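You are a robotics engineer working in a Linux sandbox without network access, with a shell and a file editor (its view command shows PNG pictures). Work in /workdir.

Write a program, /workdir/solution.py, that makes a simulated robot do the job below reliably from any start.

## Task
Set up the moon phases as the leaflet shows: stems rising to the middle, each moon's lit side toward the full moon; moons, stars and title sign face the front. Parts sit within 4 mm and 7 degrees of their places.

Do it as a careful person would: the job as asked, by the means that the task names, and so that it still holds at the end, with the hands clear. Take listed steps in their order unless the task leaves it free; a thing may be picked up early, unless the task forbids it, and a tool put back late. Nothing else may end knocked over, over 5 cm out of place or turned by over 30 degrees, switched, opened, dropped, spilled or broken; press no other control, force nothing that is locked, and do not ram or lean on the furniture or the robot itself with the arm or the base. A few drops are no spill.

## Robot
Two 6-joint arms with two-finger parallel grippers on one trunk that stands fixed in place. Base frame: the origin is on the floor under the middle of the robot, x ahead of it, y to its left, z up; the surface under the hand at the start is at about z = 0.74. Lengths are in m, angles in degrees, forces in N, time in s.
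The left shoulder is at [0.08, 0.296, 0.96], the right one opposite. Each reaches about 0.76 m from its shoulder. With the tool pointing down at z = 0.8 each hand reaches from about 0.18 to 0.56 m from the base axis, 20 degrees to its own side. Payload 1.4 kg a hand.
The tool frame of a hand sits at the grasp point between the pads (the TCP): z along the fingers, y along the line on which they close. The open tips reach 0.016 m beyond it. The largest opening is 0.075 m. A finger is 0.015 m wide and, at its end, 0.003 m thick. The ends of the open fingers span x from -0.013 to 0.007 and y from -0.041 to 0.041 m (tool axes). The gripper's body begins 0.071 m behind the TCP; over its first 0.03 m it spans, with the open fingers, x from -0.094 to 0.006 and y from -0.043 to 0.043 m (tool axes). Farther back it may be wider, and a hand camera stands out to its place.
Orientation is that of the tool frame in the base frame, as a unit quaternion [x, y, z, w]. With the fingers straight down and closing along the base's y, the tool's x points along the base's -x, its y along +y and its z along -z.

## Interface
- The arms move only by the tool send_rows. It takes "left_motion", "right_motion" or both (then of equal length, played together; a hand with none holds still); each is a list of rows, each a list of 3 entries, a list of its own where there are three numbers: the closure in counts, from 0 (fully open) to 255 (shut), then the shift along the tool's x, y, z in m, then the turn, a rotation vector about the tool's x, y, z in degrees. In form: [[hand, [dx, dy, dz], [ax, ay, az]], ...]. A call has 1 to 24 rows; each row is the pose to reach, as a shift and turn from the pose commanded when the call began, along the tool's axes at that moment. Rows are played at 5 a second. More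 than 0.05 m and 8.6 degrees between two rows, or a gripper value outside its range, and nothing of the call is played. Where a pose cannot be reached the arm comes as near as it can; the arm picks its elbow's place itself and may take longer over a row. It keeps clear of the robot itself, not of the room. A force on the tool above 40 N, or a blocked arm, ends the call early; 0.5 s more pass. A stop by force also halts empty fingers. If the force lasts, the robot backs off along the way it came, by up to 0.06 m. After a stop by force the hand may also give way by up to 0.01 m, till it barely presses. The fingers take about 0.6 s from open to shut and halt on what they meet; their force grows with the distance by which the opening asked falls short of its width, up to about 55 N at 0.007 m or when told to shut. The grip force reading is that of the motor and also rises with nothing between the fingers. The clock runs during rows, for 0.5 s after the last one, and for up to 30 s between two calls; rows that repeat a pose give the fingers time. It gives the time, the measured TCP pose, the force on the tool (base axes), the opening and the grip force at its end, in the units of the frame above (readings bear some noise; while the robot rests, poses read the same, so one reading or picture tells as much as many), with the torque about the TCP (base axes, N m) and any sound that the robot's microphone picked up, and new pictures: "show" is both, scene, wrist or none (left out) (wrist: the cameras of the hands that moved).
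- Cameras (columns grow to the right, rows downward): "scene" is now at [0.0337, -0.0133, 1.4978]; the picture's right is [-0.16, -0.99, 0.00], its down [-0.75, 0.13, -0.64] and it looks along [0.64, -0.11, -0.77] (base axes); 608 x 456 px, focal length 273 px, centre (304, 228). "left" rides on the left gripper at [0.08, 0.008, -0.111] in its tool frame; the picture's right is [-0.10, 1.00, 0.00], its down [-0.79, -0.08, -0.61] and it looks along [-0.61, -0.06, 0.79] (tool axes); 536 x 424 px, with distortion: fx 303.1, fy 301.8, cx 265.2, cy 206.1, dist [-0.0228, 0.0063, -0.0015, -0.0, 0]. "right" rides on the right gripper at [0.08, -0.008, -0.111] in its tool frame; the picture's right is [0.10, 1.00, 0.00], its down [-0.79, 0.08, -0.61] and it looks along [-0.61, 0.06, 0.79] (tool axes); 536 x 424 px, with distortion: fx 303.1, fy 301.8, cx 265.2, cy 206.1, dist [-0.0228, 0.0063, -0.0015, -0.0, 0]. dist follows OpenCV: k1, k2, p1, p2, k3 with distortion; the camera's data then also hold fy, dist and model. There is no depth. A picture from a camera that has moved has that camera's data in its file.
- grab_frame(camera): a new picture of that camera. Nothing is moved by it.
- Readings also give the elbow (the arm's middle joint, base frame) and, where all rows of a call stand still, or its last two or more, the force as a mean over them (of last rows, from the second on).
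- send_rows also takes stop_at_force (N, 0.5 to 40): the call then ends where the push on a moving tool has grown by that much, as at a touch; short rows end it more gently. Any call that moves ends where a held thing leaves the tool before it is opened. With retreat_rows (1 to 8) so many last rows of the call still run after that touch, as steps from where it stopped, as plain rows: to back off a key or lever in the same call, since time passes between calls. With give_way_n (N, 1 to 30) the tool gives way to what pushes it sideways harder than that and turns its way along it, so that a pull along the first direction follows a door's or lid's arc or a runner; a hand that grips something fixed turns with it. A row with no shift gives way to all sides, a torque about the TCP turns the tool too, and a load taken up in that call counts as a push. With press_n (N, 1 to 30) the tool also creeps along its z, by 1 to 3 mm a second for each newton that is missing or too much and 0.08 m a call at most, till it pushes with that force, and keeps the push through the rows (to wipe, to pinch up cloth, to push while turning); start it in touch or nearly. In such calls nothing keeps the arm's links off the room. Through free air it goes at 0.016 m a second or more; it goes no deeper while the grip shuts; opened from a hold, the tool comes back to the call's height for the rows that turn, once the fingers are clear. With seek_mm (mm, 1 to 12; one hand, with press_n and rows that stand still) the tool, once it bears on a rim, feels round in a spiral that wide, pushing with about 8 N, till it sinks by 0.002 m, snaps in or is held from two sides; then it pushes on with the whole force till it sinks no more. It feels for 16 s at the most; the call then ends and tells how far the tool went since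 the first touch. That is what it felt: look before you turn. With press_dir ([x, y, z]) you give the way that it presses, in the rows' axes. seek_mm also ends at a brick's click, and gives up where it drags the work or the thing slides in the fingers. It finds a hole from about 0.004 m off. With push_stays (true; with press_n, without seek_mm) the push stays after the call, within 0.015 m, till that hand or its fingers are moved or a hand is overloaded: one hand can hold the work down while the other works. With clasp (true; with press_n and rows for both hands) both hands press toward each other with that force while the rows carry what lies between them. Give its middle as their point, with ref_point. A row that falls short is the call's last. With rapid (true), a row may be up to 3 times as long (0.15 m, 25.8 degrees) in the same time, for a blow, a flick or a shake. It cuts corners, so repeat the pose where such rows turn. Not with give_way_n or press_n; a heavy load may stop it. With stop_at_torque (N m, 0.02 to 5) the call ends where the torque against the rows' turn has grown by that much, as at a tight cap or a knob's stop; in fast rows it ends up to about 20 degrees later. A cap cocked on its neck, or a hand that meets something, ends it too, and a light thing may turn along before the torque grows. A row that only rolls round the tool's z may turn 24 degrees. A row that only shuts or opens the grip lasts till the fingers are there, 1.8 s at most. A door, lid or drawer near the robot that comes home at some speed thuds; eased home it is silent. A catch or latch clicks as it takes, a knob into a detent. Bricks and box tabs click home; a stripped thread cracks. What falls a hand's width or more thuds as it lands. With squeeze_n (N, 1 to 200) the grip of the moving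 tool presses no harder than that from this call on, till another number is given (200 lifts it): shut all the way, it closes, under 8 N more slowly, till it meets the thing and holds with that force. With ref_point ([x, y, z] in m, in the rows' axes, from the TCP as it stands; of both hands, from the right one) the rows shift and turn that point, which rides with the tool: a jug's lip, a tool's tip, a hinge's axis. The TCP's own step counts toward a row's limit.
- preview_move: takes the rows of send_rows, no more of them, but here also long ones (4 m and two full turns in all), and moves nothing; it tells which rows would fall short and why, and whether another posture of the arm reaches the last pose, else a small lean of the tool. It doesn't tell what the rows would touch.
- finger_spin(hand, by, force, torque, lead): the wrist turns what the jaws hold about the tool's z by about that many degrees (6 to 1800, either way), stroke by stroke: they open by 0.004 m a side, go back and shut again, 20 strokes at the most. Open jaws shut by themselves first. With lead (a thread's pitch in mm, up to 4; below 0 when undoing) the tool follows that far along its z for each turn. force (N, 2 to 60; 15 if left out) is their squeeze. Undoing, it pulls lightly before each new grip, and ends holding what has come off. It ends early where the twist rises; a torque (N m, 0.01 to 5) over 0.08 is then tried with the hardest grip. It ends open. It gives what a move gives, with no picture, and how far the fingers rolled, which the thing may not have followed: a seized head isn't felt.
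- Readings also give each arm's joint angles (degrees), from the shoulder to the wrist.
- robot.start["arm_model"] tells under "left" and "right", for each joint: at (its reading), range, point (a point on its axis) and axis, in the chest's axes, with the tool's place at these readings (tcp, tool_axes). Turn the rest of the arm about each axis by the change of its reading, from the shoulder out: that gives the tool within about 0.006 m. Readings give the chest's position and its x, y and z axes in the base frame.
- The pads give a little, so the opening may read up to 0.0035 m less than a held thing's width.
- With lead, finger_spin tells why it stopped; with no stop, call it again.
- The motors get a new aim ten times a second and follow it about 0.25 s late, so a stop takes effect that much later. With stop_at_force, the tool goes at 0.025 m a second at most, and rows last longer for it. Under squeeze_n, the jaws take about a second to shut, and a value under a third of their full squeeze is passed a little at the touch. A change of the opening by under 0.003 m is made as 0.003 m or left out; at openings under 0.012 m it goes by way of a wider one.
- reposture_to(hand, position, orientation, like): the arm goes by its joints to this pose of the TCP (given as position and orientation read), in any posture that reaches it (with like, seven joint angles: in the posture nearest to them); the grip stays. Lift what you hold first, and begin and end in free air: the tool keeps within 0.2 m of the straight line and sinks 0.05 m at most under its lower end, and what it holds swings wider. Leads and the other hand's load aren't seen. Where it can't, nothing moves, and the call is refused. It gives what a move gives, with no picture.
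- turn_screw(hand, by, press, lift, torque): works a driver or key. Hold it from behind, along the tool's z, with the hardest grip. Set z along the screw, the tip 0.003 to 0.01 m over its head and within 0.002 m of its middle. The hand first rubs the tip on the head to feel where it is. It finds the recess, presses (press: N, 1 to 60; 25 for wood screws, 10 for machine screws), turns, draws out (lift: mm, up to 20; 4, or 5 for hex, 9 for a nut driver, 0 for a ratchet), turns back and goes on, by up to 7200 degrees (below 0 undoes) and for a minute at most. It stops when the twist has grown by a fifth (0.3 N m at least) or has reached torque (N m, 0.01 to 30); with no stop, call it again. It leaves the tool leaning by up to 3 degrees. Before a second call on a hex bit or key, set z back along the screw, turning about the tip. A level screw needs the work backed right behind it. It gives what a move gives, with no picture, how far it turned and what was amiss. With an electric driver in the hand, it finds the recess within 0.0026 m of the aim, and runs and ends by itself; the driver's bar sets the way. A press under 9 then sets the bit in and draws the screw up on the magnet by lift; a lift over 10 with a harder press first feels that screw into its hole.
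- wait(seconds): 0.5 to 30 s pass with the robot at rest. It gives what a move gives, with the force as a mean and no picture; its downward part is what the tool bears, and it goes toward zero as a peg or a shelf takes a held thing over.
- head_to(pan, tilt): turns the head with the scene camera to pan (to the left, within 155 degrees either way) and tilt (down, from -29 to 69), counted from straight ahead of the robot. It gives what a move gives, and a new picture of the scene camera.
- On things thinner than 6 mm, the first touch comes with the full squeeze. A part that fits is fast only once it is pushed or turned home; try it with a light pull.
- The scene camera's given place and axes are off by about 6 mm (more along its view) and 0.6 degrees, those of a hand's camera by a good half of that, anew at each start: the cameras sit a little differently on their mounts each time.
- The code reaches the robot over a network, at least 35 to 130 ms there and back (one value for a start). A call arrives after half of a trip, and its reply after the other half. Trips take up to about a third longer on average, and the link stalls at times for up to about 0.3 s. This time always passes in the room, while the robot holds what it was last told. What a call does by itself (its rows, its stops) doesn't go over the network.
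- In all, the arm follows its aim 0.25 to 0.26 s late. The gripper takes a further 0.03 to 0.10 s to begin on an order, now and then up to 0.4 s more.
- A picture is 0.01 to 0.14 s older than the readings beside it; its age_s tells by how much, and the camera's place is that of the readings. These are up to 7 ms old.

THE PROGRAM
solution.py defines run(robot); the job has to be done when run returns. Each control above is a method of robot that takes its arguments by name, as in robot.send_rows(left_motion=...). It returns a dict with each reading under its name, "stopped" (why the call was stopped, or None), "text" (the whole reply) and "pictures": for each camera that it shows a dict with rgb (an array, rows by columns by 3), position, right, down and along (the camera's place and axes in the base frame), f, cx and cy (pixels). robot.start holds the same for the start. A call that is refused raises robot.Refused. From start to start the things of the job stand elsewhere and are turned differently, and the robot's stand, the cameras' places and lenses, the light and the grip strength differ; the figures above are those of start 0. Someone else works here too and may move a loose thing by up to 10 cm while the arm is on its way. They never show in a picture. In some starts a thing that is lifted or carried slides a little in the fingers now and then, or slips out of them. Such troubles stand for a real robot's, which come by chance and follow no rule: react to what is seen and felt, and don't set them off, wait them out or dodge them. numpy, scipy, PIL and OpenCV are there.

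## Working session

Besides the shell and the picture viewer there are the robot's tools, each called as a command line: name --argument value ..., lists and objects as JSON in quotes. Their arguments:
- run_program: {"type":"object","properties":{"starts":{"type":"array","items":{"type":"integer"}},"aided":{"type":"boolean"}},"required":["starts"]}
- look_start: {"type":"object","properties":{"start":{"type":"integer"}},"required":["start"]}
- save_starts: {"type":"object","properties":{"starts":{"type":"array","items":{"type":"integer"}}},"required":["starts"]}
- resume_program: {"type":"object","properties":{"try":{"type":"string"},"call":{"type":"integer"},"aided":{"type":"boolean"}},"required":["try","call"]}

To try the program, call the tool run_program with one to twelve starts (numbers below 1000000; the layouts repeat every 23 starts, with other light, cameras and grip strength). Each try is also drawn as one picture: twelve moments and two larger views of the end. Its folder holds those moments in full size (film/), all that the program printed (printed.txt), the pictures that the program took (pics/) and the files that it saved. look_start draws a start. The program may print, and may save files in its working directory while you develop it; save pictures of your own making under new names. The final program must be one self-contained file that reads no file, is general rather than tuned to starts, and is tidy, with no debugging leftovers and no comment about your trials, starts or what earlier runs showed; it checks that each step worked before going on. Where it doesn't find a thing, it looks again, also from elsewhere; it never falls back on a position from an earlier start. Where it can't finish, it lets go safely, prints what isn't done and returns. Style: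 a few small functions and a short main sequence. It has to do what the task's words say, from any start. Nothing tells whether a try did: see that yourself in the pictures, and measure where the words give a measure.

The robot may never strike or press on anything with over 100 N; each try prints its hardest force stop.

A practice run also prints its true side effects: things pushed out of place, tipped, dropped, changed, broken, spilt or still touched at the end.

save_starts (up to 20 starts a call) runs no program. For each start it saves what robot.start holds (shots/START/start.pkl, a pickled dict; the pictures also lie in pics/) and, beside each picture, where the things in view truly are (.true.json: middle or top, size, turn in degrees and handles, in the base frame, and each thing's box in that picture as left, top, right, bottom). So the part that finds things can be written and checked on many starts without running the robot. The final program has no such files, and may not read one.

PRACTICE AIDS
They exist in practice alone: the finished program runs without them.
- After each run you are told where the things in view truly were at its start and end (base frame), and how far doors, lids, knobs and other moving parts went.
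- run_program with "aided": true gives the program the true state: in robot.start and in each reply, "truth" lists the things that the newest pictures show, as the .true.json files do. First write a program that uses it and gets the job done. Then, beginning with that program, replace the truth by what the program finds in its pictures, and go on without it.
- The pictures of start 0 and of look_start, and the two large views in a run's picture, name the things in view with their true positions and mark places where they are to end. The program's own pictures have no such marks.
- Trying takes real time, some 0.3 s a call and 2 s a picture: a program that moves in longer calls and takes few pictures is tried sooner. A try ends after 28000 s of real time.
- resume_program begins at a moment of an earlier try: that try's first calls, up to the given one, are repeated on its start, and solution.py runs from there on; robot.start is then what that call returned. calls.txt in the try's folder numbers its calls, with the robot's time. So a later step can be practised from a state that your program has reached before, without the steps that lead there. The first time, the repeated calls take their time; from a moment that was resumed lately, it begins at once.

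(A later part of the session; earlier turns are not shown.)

resume_program --try "067_start246" --call 1133 --aided true

```text
start 246: the program ran to its end; ended at 5145 s after 1923 calls; force stops 6, the hardest at 44 N; side effects: none; picture: runs/072_start246/film.png
truly, at the start (base frame, m): slate stand middle [0.336, 0.068, 0.753], turned 84.0 degrees; shortest stem middle [0.514, -0.356, 0.769], turned 89.0 degrees; crescent moon middle [0.546, 0.237, 0.783], turned -57.0 degrees; short stem middle [0.579, -0.302, 0.78], turned 89.0 degrees; half moon middle [0.616, 0.348, 0.783], turned 123.0 degrees; tall stem middle [0.643, -0.412, 0.791], turned 89.0 degrees; gibbous moon middle [0.437, 0.27, 0.783], turned 23.0 degrees; tallest stem middle [0.644, -0.357, 0.802], turned 89.0 degrees; full moon middle [0.558, 0.328, 0.783], turned -57.0 degrees; tall stem middle [0.578, -0.412, 0.791], turned 89.0 degrees; gibbous moon middle [0.601, 0.261, 0.783], turned 123.0 degrees; short stem middle [0.644, -0.302, 0.78], turned 89.0 degrees; half moon middle [0.501, 0.196, 0.783], turned 123.0 degrees; shortest stem middle [0.514, -0.301, 0.769], turned 89.0 degrees; crescent moon middle [0.502, 0.304, 0.783], turned -57.0 degrees; star pin middle [0.513, -0.411, 0.772], turned -91.0 degrees
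truly, at the end (base frame, m): slate stand middle [0.355, -0.041, 0.753], turned -93.0 degrees; crescent moon middle [0.356, -0.189, 0.815], turned 87.0 degrees; half moon middle [0.359, -0.14, 0.837], turned 87.0 degrees; gibbous moon middle [0.362, -0.091, 0.858], turned 87.0 degrees; tallest stem middle [0.364, -0.041, 0.806], turned 138.0 degrees; full moon middle [0.365, -0.041, 0.88], turned -92.0 degrees; gibbous moon middle [0.367, 0.009, 0.858], turned -93.0 degrees; half moon middle [0.37, 0.057, 0.837], turned -92.0 degrees; crescent moon middle [0.372, 0.107, 0.815], turned -92.0 degrees; star pin middle [0.354, -0.236, 0.776], turned 85.0 degrees; star pin middle [0.375, 0.154, 0.776], turned 87.0 degrees; title sign middle [0.429, 0.096, 0.742], turned -66.0 degrees; slotted block middle [0.362, -0.435, 0.747], turned 50.0 degrees; moon rack middle [0.55, 0.282, 0.752], turned -57.0 degrees; stem rack middle [0.579, -0.358, 0.749], turned -91.0 degrees
[385/1396] SETBACK right arm: stopped in row 8 (right hand): the force on the tool passed its limit at 42 N (the readings
[419/1485] SETBACK right arm: stopped in row 7 (right hand): the force on the tool passed its limit at 44 N (the readings
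[441/1549] SETBACK the title sign is not where it was
[465/1620] SETBACK the title sign is not where it was
[487/1690] SETBACK the title sign is not where it was
[505/1744] SETBACK right arm: stopped in row 1 (right hand): the force on the tool passed its limit at 40 N (the readings
[515/1780] SETBACK the title sign is not where it was
[525/1817] SETBACK right arm: stopped in row 8 (right hand): the force on the tool passed its limit at 42 N (the readings
[539/1862] SETBACK the title sign is not where it was
[553/1908] SETBACK the title sign is not where it was
[553/1921] CHECK ['half moon 1.6mm yaw 0 tilt 3', 'half moon 1.4mm yaw 1 tilt 3', 'crescent moon 2.6mm yaw 0 tilt 3', 'cr
[553/1923] LOST undone ['title sign']
```

```bash
cd /workdir && grep -v " q 0\.[4-9]\|new spot\|flat \|TRUE\|found title sign 0\.[0-4]" runs/072_start246/dbg/log.txt | sed 's/  */ /g; s/\(\.[0-9][0-9]\)[0-9]*/\1/g' | cut -c1-125 | head -75; grep "TRUE title" runs/072_start246/dbg/log.txt | uniq -c
```

```text
PART 0 16 title sign
 found title sign 0.78 [424.94 90.31 743.74] 91.82 spot [442.5 87.5 752. ]
 at rest [422.66 91.17 750.3 ] 91.82
retrieve title sign right True [44.79 13.16 14. ] [ 0.19 0.03 -0.98]
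 [8] r loose 0.38 3 [-9.8 -3.2 -3.1 -0.8 -1.8 0.1]
 [9] r loose 0.76 [ 0. -0.1 0.9 -0. 1.1 0. ]
 [10] r loose 0.76 [ 0. 0.2 0.4 -0.1 0.4 -0. ]
 opening 0.03
 [10] r in hand [ 3.1 0.5 -7.6 -0.4 0.1 -0.3]
hand over [ 0.39 -0.06 1. ] 0 [-22.05 0. 32.64] 0.00 20.00
 [13] l loose 0.16 3 [-35.7 3. -19.3 2.4 0.4 3.3]
SETBACK the title sign is not where it was
PART 69 16 title sign
hand over [ 0.39 -0.06 1. ] 0 [-22.05 0. 32.64] 0.00 20.00
 [16] l loose 0.19 3 [27.9 4.6 22.8 1.6 4.6 -1.1]
SETBACK the title sign is not where it was
PART 98 16 title sign
hand over [ 0.39 -0.06 1. ] 0 [-22.05 0. 32.64] 0.00 20.00
 [19] l loose 0.20 3 [29.3 1.9 22.7 -2.4 3.7 5.7]
SETBACK the title sign is not where it was
PART 127 16 title sign
hand over [ 0.39 -0.06 1. ] 0 [-22.05 0. 32.64] 0.00 20.00
 [22] l loose 0.18 3 [-30.6 5.1 -20.2 4. -1.7 4.3]
SETBACK the title sign is not where it was
PART 162 16 title sign
 found title sign 0.78 [ 533.43 -246.35 759.28] 103.93 spot [ 517.5 -230. 752. ]
 at rest [ 534.66 -246.49 757.11] 103.93
retrieve title sign right True [42.43 13.79 14. ] [-0.01 0.24 -0.97]
 [30] r loose 0.56 3 [12.2 13.3 0.6 -0.4 0. 0.7]
 [31] r loose 0.84 [-0. 0.2 -1.7 -0.1 0.4 -0. ]
 [32] r loose 0.82 [ 0. -0.2 1.6 -0.1 -0.1 -0. ]
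 opening 0.0
SETBACK the title sign is not where it was
PART 201 16 title sign
 found title sign 0.57 [ 551.21 -230.41 748.78] 92.79 spot [ 552.5 -230. 752. ]
 found title sign 0.62 [ 547.83 -229.91 752.9 ] 91.76 spot [ 534.66 -246.49 760. ]
 found title sign 0.52 [ 547.59 -233.35 755.82] 95.81 spot [ 522.5 -177.5 752. ]
 found title sign 0.57 [ 542.89 -233.75 761.75] 88.48 spot [ 592.5 -275. 752. ]
 at rest [ 554.96 -228.3 743.39] 88.23
retrieve title sign right True [-40. 14. 14.] [ 0.02 0.03 -1. ]
 [52] r loose 0.43 3 [-4. -0.6 -9.2 0.9 -4.8 -0.4]
 [53] r loose 0.44 [-0.6 0.5 0.8 -0.1 -0.2 -0.1]
 [54] r loose 0.44 [-0.3 0.3 0.8 -0. 0.1 -0.1]
 opening 0.0
SETBACK the title sign is not where it was
PART 267 16 title sign
 found title sign 0.53 [ 557.85 -235.11 747.1 ] 85.55 spot [ 555. -230. 752.]
 found title sign 0.56 [ 555.89 -232.13 749.46] 88.62 spot [ 554.96 -228.3 760. ]
 found title sign 0.60 [ 556.99 -229.4 760.68] 93.58 spot [ 595. -275. 752.]
 found title sign 0.51 [ 542.91 -238.48 769.05] 84.32 spot [ 525. -177.5 752. ]
 at rest [ 563.7 -226.61 752.42] 93.58
retrieve title sign right True [40. 14. 14.] [ 0.19 -0.06 -0.98]
 [74] r loose 0.55 3 [ 6.6 6. -6.9 -0.8 1.6 -0.4]
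 [75] r loose 0.62 [ 0.2 0. 0.9 -0.1 -0. -0.1]
 [76] r loose 0.61 [ 0.9 -0.6 -0.2 -0.1 0.1 -0. ]
 opening 0.0
SETBACK the title sign is not where it was
 [80] l final full moon [ -0.3 1.1 0. 0.1 2.3 -179.7]
 [80] l final gibbous moon [-0.1 -0.8 -0.4 -0.9 0.7 1.6]
 [80] l final gibbous moon [-0.4 0.4 -0.2 1. 0.3 -2.7]
 [80] l final half moon [ 0.9 0.4 -0.2 -4.2 3.4 -9.3]
 [80] l final half moon [-0.6 0.5 -0. 0.3 3.4 -2.3]
 [80] l final crescent moon [-0.4 -0.1 -0.1 0.2 2.9 3.2]
 [80] l final crescent moon [-0.2 0.5 -0.1 0.8 2.7 -2.6]
 [80] l final star [ -0.2 0.1 0.1 0.2 0.1 -180. ]
 [80] l final star [ 0.1 0.1 -0.1 0.7 0. 178.6]
 lit full moon 0.0 0.0
 lit gibbous moon 44.89 -43.19
 lit gibbous moon 48.79 -45.65
 lit half moon 119.06 -104.34
 lit half moon 119.29 -126.53
 lit crescent moon 167.20 94.75
 lit crescent moon 166.24 90.06
PART 351 10 half moon
 twist half moon right 0.00 tilt 25 [-0. 0. 0.06] 9.41 9.41 0.77
     31       TRUE title sign [429.  96. 742.] 90
```

View /workdir/runs/072_start246/film.png

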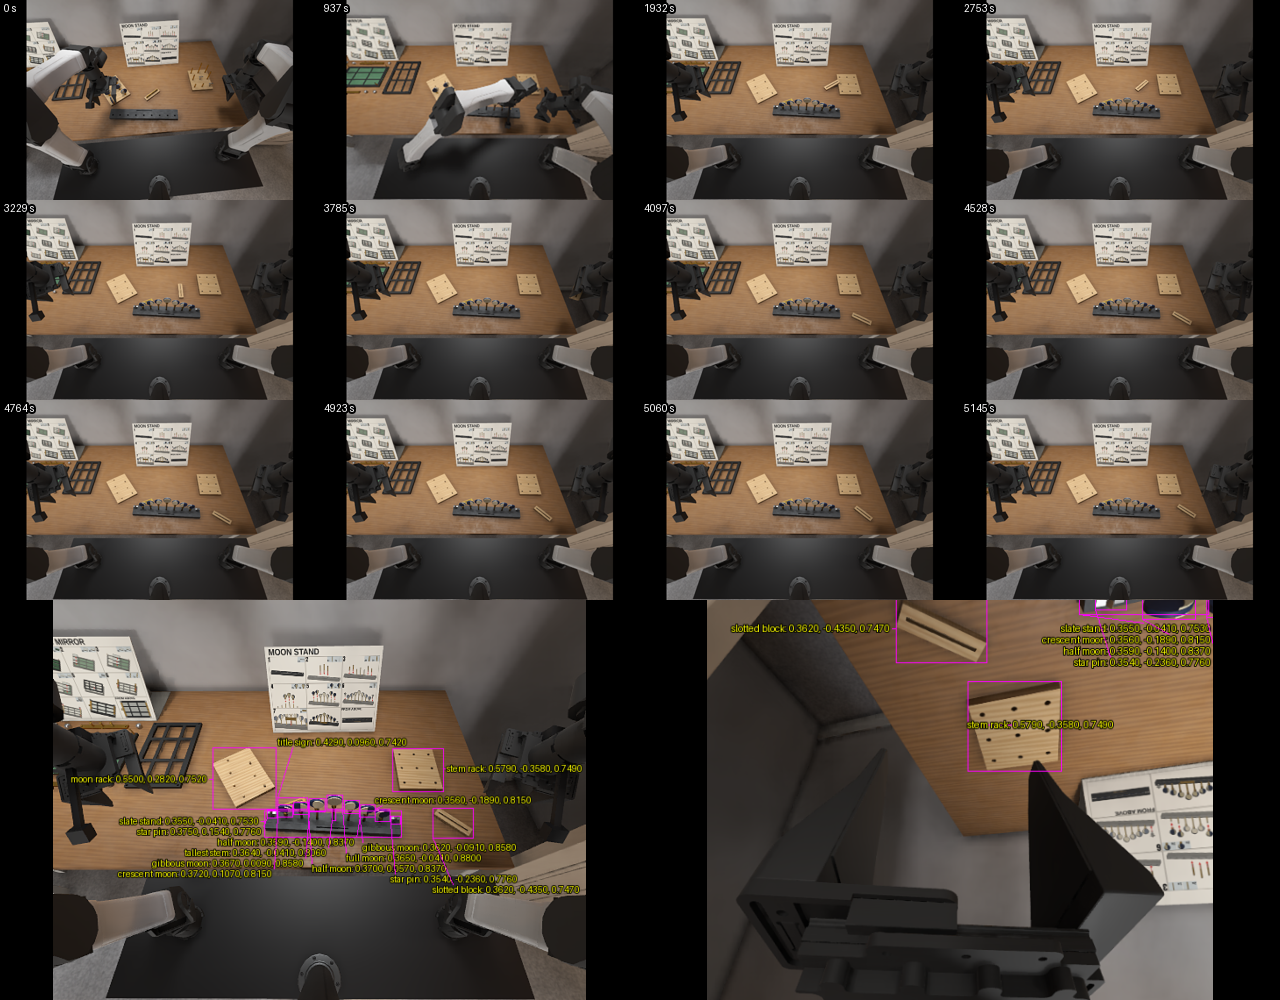

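```bash
cd /workdir; grep -m1 " opening" runs/072_start246/dbg/log.txt; cat runs/06[57]*/dbg/log.txt | grep " opening" | awk '{printf "%.3f\n",$2}' | sort | uniq -c | tr '\n' ' '; cat src/d_survey.py | sed -n '/^def map_table/,$p'
```

```text
   opening 0.0313
      1 0.000      12 0.003      24 0.006      60 0.007      42 0.008     123 0.009       1 0.013       4 0.029       1 0.042      14 0.043      17 0.064       2 0.067 def map_table(kit, shot):
    """Finds the leaflet and the boards in a picture of the head camera; gives those that it misses."""
    missing, taken = [], find_leaflet(kit, table_map(shot, 0))
    tone = table_map(shot, 0.016)
    light, grey, blue = tone.transpose(2, 0, 1)
    slate = np.clip((grey - 0.12) / 0.12, 0, 1) * (light < 0.2)
    brass = np.clip(-blue / 0.15, 0, 1) * (grey > 0)
    wood = np.maximum(np.clip((grey - 0.6 * np.maximum(blue, 0)) / 0.08, 0, 1) * (blue < 0.17), brass)
    wood *= ~cv2.dilate(cv2.morphologyEx((slate > 0.9).astype(np.uint8), cv2.MORPH_OPEN, np.ones((15, 15))),
                        np.ones((5, 5))).astype(bool)
    filled = cv2.morphologyEx(wood, cv2.MORPH_CLOSE, np.ones((13, 13))) / 2 + wood / 2
    left = np.clip(0.5 + MAP_Y / 0.2, 0.3, 1)
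    for board, likeness in ((kit.stand, slate), (kit.moon_rack, filled * left), (kit.stem_rack, wood), (kit.block, wood)):
        if not kit.emptied(board):
            score, T = rectangle(likeness * ~taken * (footprint(board.local, board.size, 0.14) if board.known else 1), board.size)
            board.score = score
            if score < 0.3:
                missing.append(board)
                continue
            settle_board(kit, shot, board, T)
        taken |= footprint(board.local, board.size, 0.008)
    return missing
```

```bash
cd /workdir; wc -l src/*.py; cat src/h_loose.py
```

```text
   208 src/a_geom.py
   262 src/b_vision.py
   224 src/c_things.py
    95 src/d_survey.py
    95 src/d_tmoons.py
   278 src/e_arm.py
   101 src/f_plan.py
    73 src/f_route.py
   366 src/g_steps.py
   344 src/h_loose.py
   208 src/i_job.py
  2254 total


# ---------------------------------------------------------------- parts that have fallen

def new_spots(kit, before, after, last_spot):
    """Spots where the head camera sees outlines that were not there before and that no known part explains."""
    after = past_leaflet(kit, after.past(part for part in kit.parts if part.on not in kit.boards[1:]))
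    spots, square = lattice(MAP_X, MAP_Y, [TABLE + 0.012]).reshape(len(MAP_X), len(MAP_Y), 3), np.ones((3, 3))
    old, new = [sample(norm(cv2.morphologyEx(tones(shot.rgb), cv2.MORPH_GRADIENT, square), axis=2) * free,
                       shot.pixels(np.eye(4), spots)) for shot, free in ((before, 1), (after, after.free))]
    gain = cv2.GaussianBlur(np.clip(new - cv2.dilate(old, square) - 0.05, 0, 0.3), (0, 0), 0.02 / CELL)
    gain *= (abs(MAP_Y) < 0.55) / (1 + (norm((spots - last_spot)[..., :2], axis=2) / 0.2) ** 2)
    for _ in range(3):
        spot = spots.reshape(-1, 3)[gain.argmax()]
        print("   new spot", spot * 1000, gain.max() * 1000)
        gain[norm(spots - spot, axis=2) < 0.06] = 0
        yield spot


def glances(arm):
    """Pictures from two steps aside and from where the hand is, as far as there is room."""
    here, cloud, views = arm.pose, arm.obstacles(), []
    arm.rest_here()
    steps = [here @ turn("z", angle) @ shift(0.04, 0, -0.01) @ turn("z", -angle) for angle in range(0, 360, 30)]
    rooms = np.array([min(min(arm.room(P, arm.gap, cloud), arm.ease(P) / 300, 0.02)
                          for P in (T, tool_pose(arm.side, joints(arm.side, T) + SIDLE))) for T in steps + [here]])
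    first = np.minimum(rooms[:-1], np.roll(rooms[:-1], 4)).argmax()
    for k in (first, (first - 4) % len(steps)):
        if rooms[k] > 0.006:
            arm.sidle(steps[k])
            views.append(arm.look())
    (arm.sidle if rooms[-1] > 0.004 else arm.glide)(here)
    return views + [arm.look()]


def off_boards(kit, shot):
    """Marks the pixels that lie away from the slotted block and from the edges of the other boards."""
    away = shot.without(kit.block.pose, [lattice((-0.063, 0.063), (-0.019, 0.019), (0, 0.016))]).free
    for board in kit.boards:
        for pixel in shot.pixels(board.pose, board.edges(shot.eye(board.pose))[:, :3]).round().astype(int):
            cv2.circle(away, pixel.tolist(), 6, 0, -1)
    return away


def showing(arm, part, views):
    """The pictures without the hands and the other parts. A stem's edges lie next to brass; the sign's do so or are no board's."""
    for shot in views:
        shot = shot.past(arm.kit.but(part)).without(shot.camera @ inv(arm.mount), finger_corners(arm.opening) + BODY[:1])
        brassy = by_brass(shot, arm.wood)
        if isinstance(part, Sign):
            brassy.likely = np.maximum(brassy.likely, off_boards(arm.kit, shot))
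        yield brassy if isinstance(part, (Stem, Sign)) else shot


def pin_down(views, part, model, T, reach, wobble):
    """The pose of a part that lies within reach and about wobble degrees of T, and the share of it that is seen there."""
    centre, spread = put(T, [0, 0, part.middle]), wobble * np.array([1, 1, 1 if part.period else 0.01])
    turns = np.random.default_rng(0).normal(0, np.radians(spread), (60, 3))
    attitudes = [shift(*-centre) @ T @ shift(z=part.middle) @ nudge([0, 0, 0, *step]) @ shift(z=-part.middle) for step in turns]
    starts = hunt(views, model, centre, attitudes, lattice(*[span(-reach, reach, 0.0015)] * 3))[:3]
    fits = [fit(views, model, M, [0.004] * 3 + [*spread], (4, 3, 2, 2), least=30 * len(views)) for M in starts]
    return max(fits, key=lambda found: found[1])


def unrest(kit, points):
    """How far points are from just touching the table or a board's top, and from staying out of the boards' sides."""
    heights, inside = points[:, 2] - TABLE, 0
    for board in kit.boards:
        depth = (np.array(board.size[:2]) / 2 - abs(put(inv(board.pose), points)[:, :2])).min(1)
        over = (depth > 0) & (heights > board.size[2] - depth)
        heights, inside = heights - over * board.size[2], max(inside, depth[~over].max(initial=0))
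    return abs(heights.min()) + inside / 2


def at_rest(kit, part, T, eye):
    """The pose near T along the line of sight in which the part rests on the table or a board; T, if it is far above them."""
    sight, points = put(T, [0, 0, part.middle]) - eye, put(T, np.vstack(part.solids + [part.points]))
    steps = np.outer(span(-0.02, 0.02, 0.0005), sight / norm(sight))
    step = min(steps, key=lambda step: unrest(kit, points + step) + norm(step) / 4)
    return shift(*step) @ T if unrest(kit, points + step) < 0.01 else T


def resting_pose(kit, part, views, seen, quality):
    """How a part that was seen rests: flat, if that fits the pictures about as well, else as it was seen."""
    eye, middle = views[-1].camera[:3, 3], shift(z=part.middle)
    flat = (upright(*(seen @ middle)[:3, 3], np.degrees(np.arctan2(seen[0, 2], -seen[1, 2])))
            @ turn("x", 90) @ turn("z", 180 * (seen[2, 1] < 0)) @ inv(middle))
    flat, flat_quality = fit(views, part.edges, at_rest(kit, part, flat, eye), [0.004, 0.001, 0.004, 0.3, 4, 0.01], (4, 3, 2, 2))
    print("   flat", flat_quality)
    T = at_rest(kit, part, flat if flat_quality > quality - 0.08 else seen, eye)
    if isinstance(part, Sign):
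        flips = [np.diag([x, y, x * y, 1]) for x in (1, -1) for y in (1, -1)]
        T = min([T @ middle @ flip @ inv(middle) for flip in flips], key=lambda M: norm(between(part.last_seen, M)[3:]))
    return T


def locate_near(arm, spot):
    """Corrects the arm's pose by the large board nearest to a spot, if that can be seen."""
    with suppress(Setback):
        arm.locate(min(arm.kit.boards[:3], key=lambda board: norm(put(board.pose, board.points) - spot, axis=1).min()))


def past_leaflet(kit, shot):
    """A picture without the leaflet's print."""
    patches = [lattice((x, x + 0.043), [0], (z, z + 0.045)) for x, z in lattice(span(-0.215, 0.172, 0.044), span(0.02, 0.245, 0.046))]
    return shot.without(kit.leaflet.pose @ turn("x", -20), patches) if kit.leaflet.known else shot


def chance(views, part, T):
    """The share of a part's outline that also finds edges just beyond the part, as it does along any long straight edge."""
    steps = np.diag(1.3 * np.ptp(part.points, axis=0).clip(0.02))[::2]
    return max(fit(views, part.edges, T @ shift(*step), [0.001] * 3 + [1] * 3, (3, 2), least=30 * len(views))[1] for step in (*steps, *-steps))


def find_near(arm, part, spot, heading):
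    """Looks for a part round a spot, in a seat, lying or leaning; gives how well it is seen, what it is on and its pose there."""
    arm.other.park()
    look_from(arm, spot, bearing(arm, spot) + heading, 0, 0.25)
    locate_near(arm, spot)
    views, middle = list(showing(arm, part, glances(arm))), shift(z=part.middle)
    if spot[2] < TABLE + 0.03:
        views = [past_leaflet(arm.kit, shot) for shot in views]
    uprights = [turn("z", yaw) @ inv(middle) for yaw in range(0, 360, 6)]
    fallen = [turn("z", 360 * a) @ turn("x", 90 * b ** 3) @ turn("z", 360 * c) @ turn("x", 90 if d < 0.5 else -90) @ inv(middle)
              for a, b, c, d in np.random.default_rng(0).random((1200, 4))]
    shifts = lattice(*[span(-0.055, 0.055, 0.0018)] * 2, span(-0.016, 0.044, 0.004))
    starts = hunt(views, part.edges, np.r_[spot[:2], max(TABLE + 0.02, spot[2] - 0.02)], fallen + uprights, shifts)[:30:5]
    finds = [pin_down(views, part, part.edges, T, 0.008, 4) for T in starts]
    for board, local in part.seats:
        model = partial(part.edges, low=max(0, board.size[2] - local[2, 3]))
        start = hunt(views, model, (board.pose @ local @ middle)[:3, 3], uprights, lattice(*[(-0.002, 0, 0.002)] * 3))[0]
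        finds.append(pin_down(views, part, model, start, 0.008, 4))
    seen, quality = max([(T, q - max(0, chance(views, part, T) - 0.2)) for T, q in finds], key=lambda found: found[1])
    print("   found", part.name, quality, put(seen, [0, 0, part.middle]) * 1000, lean_of(seen), "spot", spot * 1000)
    for board, local in part.seats:
        miss = ((seen - board.pose @ local) @ middle)[:3, 3]
        if norm(miss) < 0.018 and norm(np.cross(miss, views[-1].camera[:3, 2])) < 0.009 and abs(seen[2, 2]) > 0.975:
            yaw = yaw_of(part.last_seen) + wrap(yaw_of(seen) - yaw_of(part.last_seen), 180)
            return quality, board, upright(*local[:3, 3], yaw - yaw_of(board.pose))
    return quality, None, resting_pose(arm.kit, part, views, seen, quality)


FINGER_POINTS = np.vstack([P[(P @ faces[:, :3].T + faces[:, 3]).max(1) < 0.001] for piece, faces in zip(FINGER, FINGER_FACES)
                           for P in [lattice(*[span(a, b, 0.005) for a, b in zip(piece.min(0), piece.max(0))])]])
TIP_POINTS = np.array([(x, y, 16 - 32 * k) for k in span(0, 1, 0.05) for x in span(7, -4 - 29 * k, 6) for y in (0, 3 + 5 * k)]) / 1000


def tip_room(kit, T, gap):
    """The distance from the fingertips to the nearest board."""
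    points = put(T, np.vstack([(TIP_POINTS + [0, gap / 2, 0]) * [1, side, 1] for side in (1, -1)]))
    return min((abs(put(inv(board.pose), points)) - np.array(board.size) * [0.5, 0.5, 1]).max(1).min() for board in kit.boards)


def berth(kit, part, poses, gap):
    """How far a hand in these poses stays from the other parts, which are easily knocked."""
    cloud = kit.cloud(part, part.stem, *kit.boards) + [0, 0, 1]
    return min(clearance(shift(z=1) @ T, gap, cloud) for T in poses)


def takeovers(taker, part, hold, hold_width):
    """The grips, the best first, with which a hand can take a part from the other one's hold and set it in its place."""
    kit, aloft, options = taker.kit, shift(z=1.5), []
    fingers = [(FINGER_POINTS + [0, hold_width / 2, 0]) * [1, side, 1] for side in (1, -1)]
    giver = put(aloft @ hold, np.vstack(fingers + [BODY_POINTS]))
    there = near(kit.cloud(part, part.stem), kit.stand.pose @ part.place)
    for grip, width in part.grips:
        placing = place_options(taker, part, grip, width, there)[0]
        for yaw in range(0, 360, 30) if part.period == 0 else [0]:
            T = aloft @ turn("z", yaw) @ grip
            room = min(clearance(P, width + 3 * SPARE, giver) for P in way_in(T)) if placing > -0.5 else 0
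            if room > 0.006:
                hidden = blindness(taker, T @ shift(z=-0.03), put(T, [0, 0, 0.01]), giver)
                options.append((placing + min(room, 0.02) / 0.02 - min(hidden, 1) - 5 * width, yaw, grip, width))
    return sorted(options, key=lambda option: -option[0])


def plan_retrieval(arms, part):
    """The arm and grip that take a loose part, and whether it then has to be passed to the other hand."""
    kit, options = arms[0].kit, []
    cloud, ends = near(kit.cloud(), part.pose), [np.eye(4), shift(z=2 * part.middle) @ turn("x", 180)]
    there = near(kit.cloud(part, part.stem), kit.stand.pose @ part.place)
    poses = [part.pose @ end for end in ends[:1 + isinstance(part, Stem)]]
    direct = [(P @ turn("z", yaw), grip, width, False) for P in poses for grip, width in part.grips
              for yaw in (range(0, 360, 20) if part.period == 0 else [0])]
    for arm, (P, grip, width, passing) in itertools.product(arms, direct + [(P, *g, True) for P in poses for g in part.passing_grips]):
        T = P @ grip
        if T[2, 2] < -0.5:
            raised = shift(z=0.007 * passing) @ T
            score = min(comfort(arm, way_in(raised) + [shift(z=0.04) @ T], width + 1.5 * SPARE, cloud), 0.8)
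            if score > 0.3:
                score = min([score] + [tip_room(kit, M, width + 1.5 * SPARE) / 0.009 for M in way_in(raised)])
            if score > 0.3:
                hidden = min(blindness(arm, T @ shift(z=-0.03), put(T, [0, 0, 0.008]), near(kit.cloud(part), T)), 1)
                room = min(berth(kit, part, way_in(T), width + 1.5 * SPARE), 0.025) / 0.04
                merit = score + room - 0.3 * hidden - abs(T[2, 1]) - 0.2 * passing - part.misgiving(arm, grip) / 2
                options.append((merit, arm, P, grip, width, passing))
    for _, arm, P, grip, width, passing in sorted(options, key=lambda option: -option[0])[:60:2]:
        if takeovers(arm.other, part, grip, width) if passing else place_options(arm, part, grip, width, there)[0] > -0.3:
            return arm, P, grip, width, passing
    raise Blocked(f"no grip takes the fallen {part.name}")


def touches(part):
    """Spots for the fingertips, and the headings in which they then move a part: a stem by its end, others by their top."""
    if not isinstance(part, Stem):
        return [(put(part.pose, [0, 0, part.middle]) + [0, 0, 0.003], range(0, 360, 15))]
    ends = [part.pose @ shift(z=-0.009), part.pose @ shift(z=part.length + 0.009) @ turn("x", 180)]
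    return [(T[:3, 3] + [0, 0, -0.004] + aside * np.cross([0, 0, 1], T[:3, 2]), yaw_of(T @ turn("y", -90)) + span(-30, 30, 15))
            for T in ends for aside in (-0.003, 0, 0.003)]


def plan_drag(arms, part):
    """The arm, the pose of its shut fingers and the stroke that bring a part into the open and toward the robot's middle."""
    kit, points, options = arms[0].kit, put(part.pose, part.points), []
    cloud = near(kit.cloud(part), part.pose, 0.4)
    walls = cloud[cloud[:, 2] > points[:, 2].min() + 0.006, :2]

    def crowding(stroke):
        gaps = np.array([cdist((points + k * stroke)[:, :2], walls).min(1, initial=0.025) for k in span(0.2, 1, 0.2)])
        return 2 - (gaps.min(1).mean() + gaps.mean()) / 0.025 + 3 * norm((points.mean(0) + stroke)[:2] - [0.35, 0])
    for spot, headings in touches(part):
        strokes = [stroke for length in (0.05, 0.1)
                   for stroke in sorted([length * turn("z", heading)[:3, 0] for heading in headings], key=crowding)[:2]]
        gains = [crowding(np.zeros(3)) - crowding(stroke) for stroke in strokes]
        for arm, yaw, tilt, lean in itertools.product(arms, range(0, 360, 30), (0, 20, 40), (0, -15, 15)):
            T = shift(*spot) @ hand(yaw, tilt) @ turn("x", lean) @ shift(-0.0015, 0, -0.016)
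            for stroke, gain in zip(strokes, gains):
                poses = way_in(shift(z=0.008) @ T) + [shift(*stroke * k + [0, 0, 0.008]) @ T for k in (0.33, 0.67, 1)]
                score = min(comfort(arm, poses, 0, cloud), 1)
                score = min([score] + [tip_room(kit, M, 0) / 0.006 for M in poses if score > 0.3])
                if score > 0.3 and gain > 0.05:
                    room = min(berth(kit, part, poses, 0), 0.025) / 0.04
                    merit = 2 * gain + score + room - (tilt + abs(lean)) / 150 - part.misgiving(arm, inv(part.pose) @ T)
                    options.append((merit, arm, T, stroke))
    if not options:
        raise Blocked(f"no grip takes the fallen {part.name}")
    return max(options, key=lambda option: option[0])[1:]


def plan_handover(giver, part):
    """The pose in which a part is held out, and the turn, grip and width with which the other hand takes it."""
    taker, hold, cloud = giver.other, inv(part.local), giver.kit.cloud(part)
    spots = lattice((0.34, 0.39), (-0.06, 0, 0.06), (1.0, 1.06))
    poses = np.array([pose(R, spot) for R in Rotation.random(700, 0) for spot in spots])

    def easy(arm, grip):
        return np.minimum(arm.ease(poses @ grip), arm.ease(poses @ grip @ shift(z=-0.07)) + 4)
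    giving, options = easy(giver, hold), []
    for merit, yaw, grip, width in takeovers(taker, part, hold, giver.opening)[:40]:
        both = np.minimum(giving, easy(taker, turn("z", yaw) @ grip))
        options += [(merit + min(both[i], 25) / 25, poses[i], yaw, grip, width) for i in np.argsort(-both)[:3] if both[i] > 8]
    for _, P, yaw, grip, width in sorted(options, key=lambda option: -option[0]):
        hands = [(giver.side, P @ hold), (taker.side, P @ turn("z", yaw) @ grip)]
        if arm_gap(*hands) > 0.04 and min(clearance(T @ shift(z=-back), OPEN, cloud) for _, T in hands for back in (0, 0.07)) > 0.03:
            return P, yaw, grip, width
    raise Setback(f"the {part.name} cannot be passed on")


def come_near(arm, part, grip, gap):
    """Brings the hand to just short of a part that is on no board, by the sight of the part; gives the pose seen."""
    model = arm.other.view_of(part, part.pose) if part.on else part.edges
    arm.travel(standoff(arm, part.pose @ grip, gap, 0.06), gap=gap)
    if not part.on:
        locate_near(arm, part.pose[:3, 3])
    views = list(showing(arm, part, glances(arm)))
    seen, quality = pin_down(views, part, model, part.pose, *((0.024, 3) if part.on else (0.012, 1)))
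    arm.log(f"loose {quality:.2f} {len(views)}", between(part.pose, seen))
    if quality < 0.35:
        raise Missing(part)
    if berth(arm.kit, part, way_in(seen @ grip), gap) < 0:
        raise Setback(f"the {part.name} lies too close to others")
    for back in (0.035, 0.018):
        arm.glide(seen @ grip @ shift(z=-back))
        arm.settle(seen @ grip @ shift(z=-back), [0, 0, 0], 0.001)
        closer, quality = fit(list(showing(arm, part, [arm.look()])), model, seen, [0.001] * 3 + [0.5] * 3, (6, 4, 3, 2, 2))
        arm.log(f"loose {quality:.2f}", between(seen, closer))
        seen = closer if quality > 0.4 else seen
    return seen


def take_loose(arm, part, grip, width, spare, press=0.0):
    part.tried = [(arm, grip)]
    seen = come_near(arm, part, grip, width + spare)
    arm.glide(seen @ grip, shift(z=-press) @ seen @ grip, step=0.004)
    shut_on(arm, part, width, width + spare)
    offset = between(arm.pose, seen @ grip)
    arm.log("in hand", offset)
    part.on, part.local = arm, nudge(offset * [1, 0, 1, 0, 1, 0]) @ inv(grip)


def drag_free(arms, part):
    arm, start, stroke = plan_drag(arms, part)
    print("drag", part.name, arm.name, start[:3, 3] * 1000, stroke * 1000, start[2, :3])
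    arm.other.park()
    grip = inv(part.pose) @ start
    part.tried = [(arm, grip)]
    start = come_near(arm, part, grip, 0) @ grip
    arm.glide(start, *[shift(*k * stroke - [0, 0, 0.01]) @ start for k in (0, 0.5, 1)], step=0.005)
    arm.log("dragged", between(start, arm.pose))
    arm.glide(shift(z=0.008) @ arm.pose, shift(z=0.008) @ arm.pose @ shift(z=-0.035))
    part.local = shift(*stroke * 0.8) @ part.local


def retrieve(arms, part):
    try:
        arm, part.local, grip, width, passing = plan_retrieval(arms, part)
    except Blocked:
        drag_free(arms, part)
        raise Missing(part) from None
    print("retrieve", part.name, arm.name, passing, grip[:3, 3] * 1000, (part.pose @ grip)[2, :3])
    arm.other.park()
    take_loose(arm, part, grip, width, 1.5 * SPARE, 0.007 * passing)
    part.passing = passing
    arm.glide(shift(z=0.04) @ arm.pose, step=0.006)


def hand_over(giver, part):
    held_out, yaw, grip, width = plan_handover(giver, part)
    print("hand over", held_out[:3, 3], yaw, grip[:3, 3] * 1000, width, lean_of(grip @ turn("y", 180)))
    giver.other.park()
    giver.travel(held_out @ inv(part.local))
    part.local = part.local @ turn("z", yaw)
    take_loose(giver.other, part, grip, width, 3 * SPARE)
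    part.passing = False
    giver.fingers(giver.opening + 2 * SPARE)
    giver.glide(giver.pose @ shift(z=-0.06))
    giver.park()


def lay_down(arm, part):
    """Lets go of a part just above a free spot of the table."""
    cloud, load, options = arm.obstacles(), put(part.local, part.points), []
    hull = np.vstack(finger_corners(arm.opening) + BODY + [load])
    for x, y, yaw, tilt in itertools.product(span(0.24, 0.5, 0.04), span(-0.2, 0.4, 0.05), (-60, 0, 60), (0, 20)):
        T = shift(x, y * arm.side) @ hand(yaw, tilt)
        T[2, 3] = TABLE + 0.004 - put(T, hull)[:, 2].min()
        free = cdist(put(T, load), cloud).min()
        if min(arm.ease(T), arm.ease(shift(z=0.04) @ T)) > 5 and clearance(T, 0.05, cloud) > 0.0035:
            options.append((min(free, 0.08) - abs(y) / 50, T))
    arm.travel(*[shift(z=0.04) @ T for _, T in sorted(options, key=lambda option: -option[0])[:6]])
    arm.rest_here()
    arm.glide(shift(z=-0.045) @ arm.pose, step=0.005)
    part.lose()
    arm.retreat()
```

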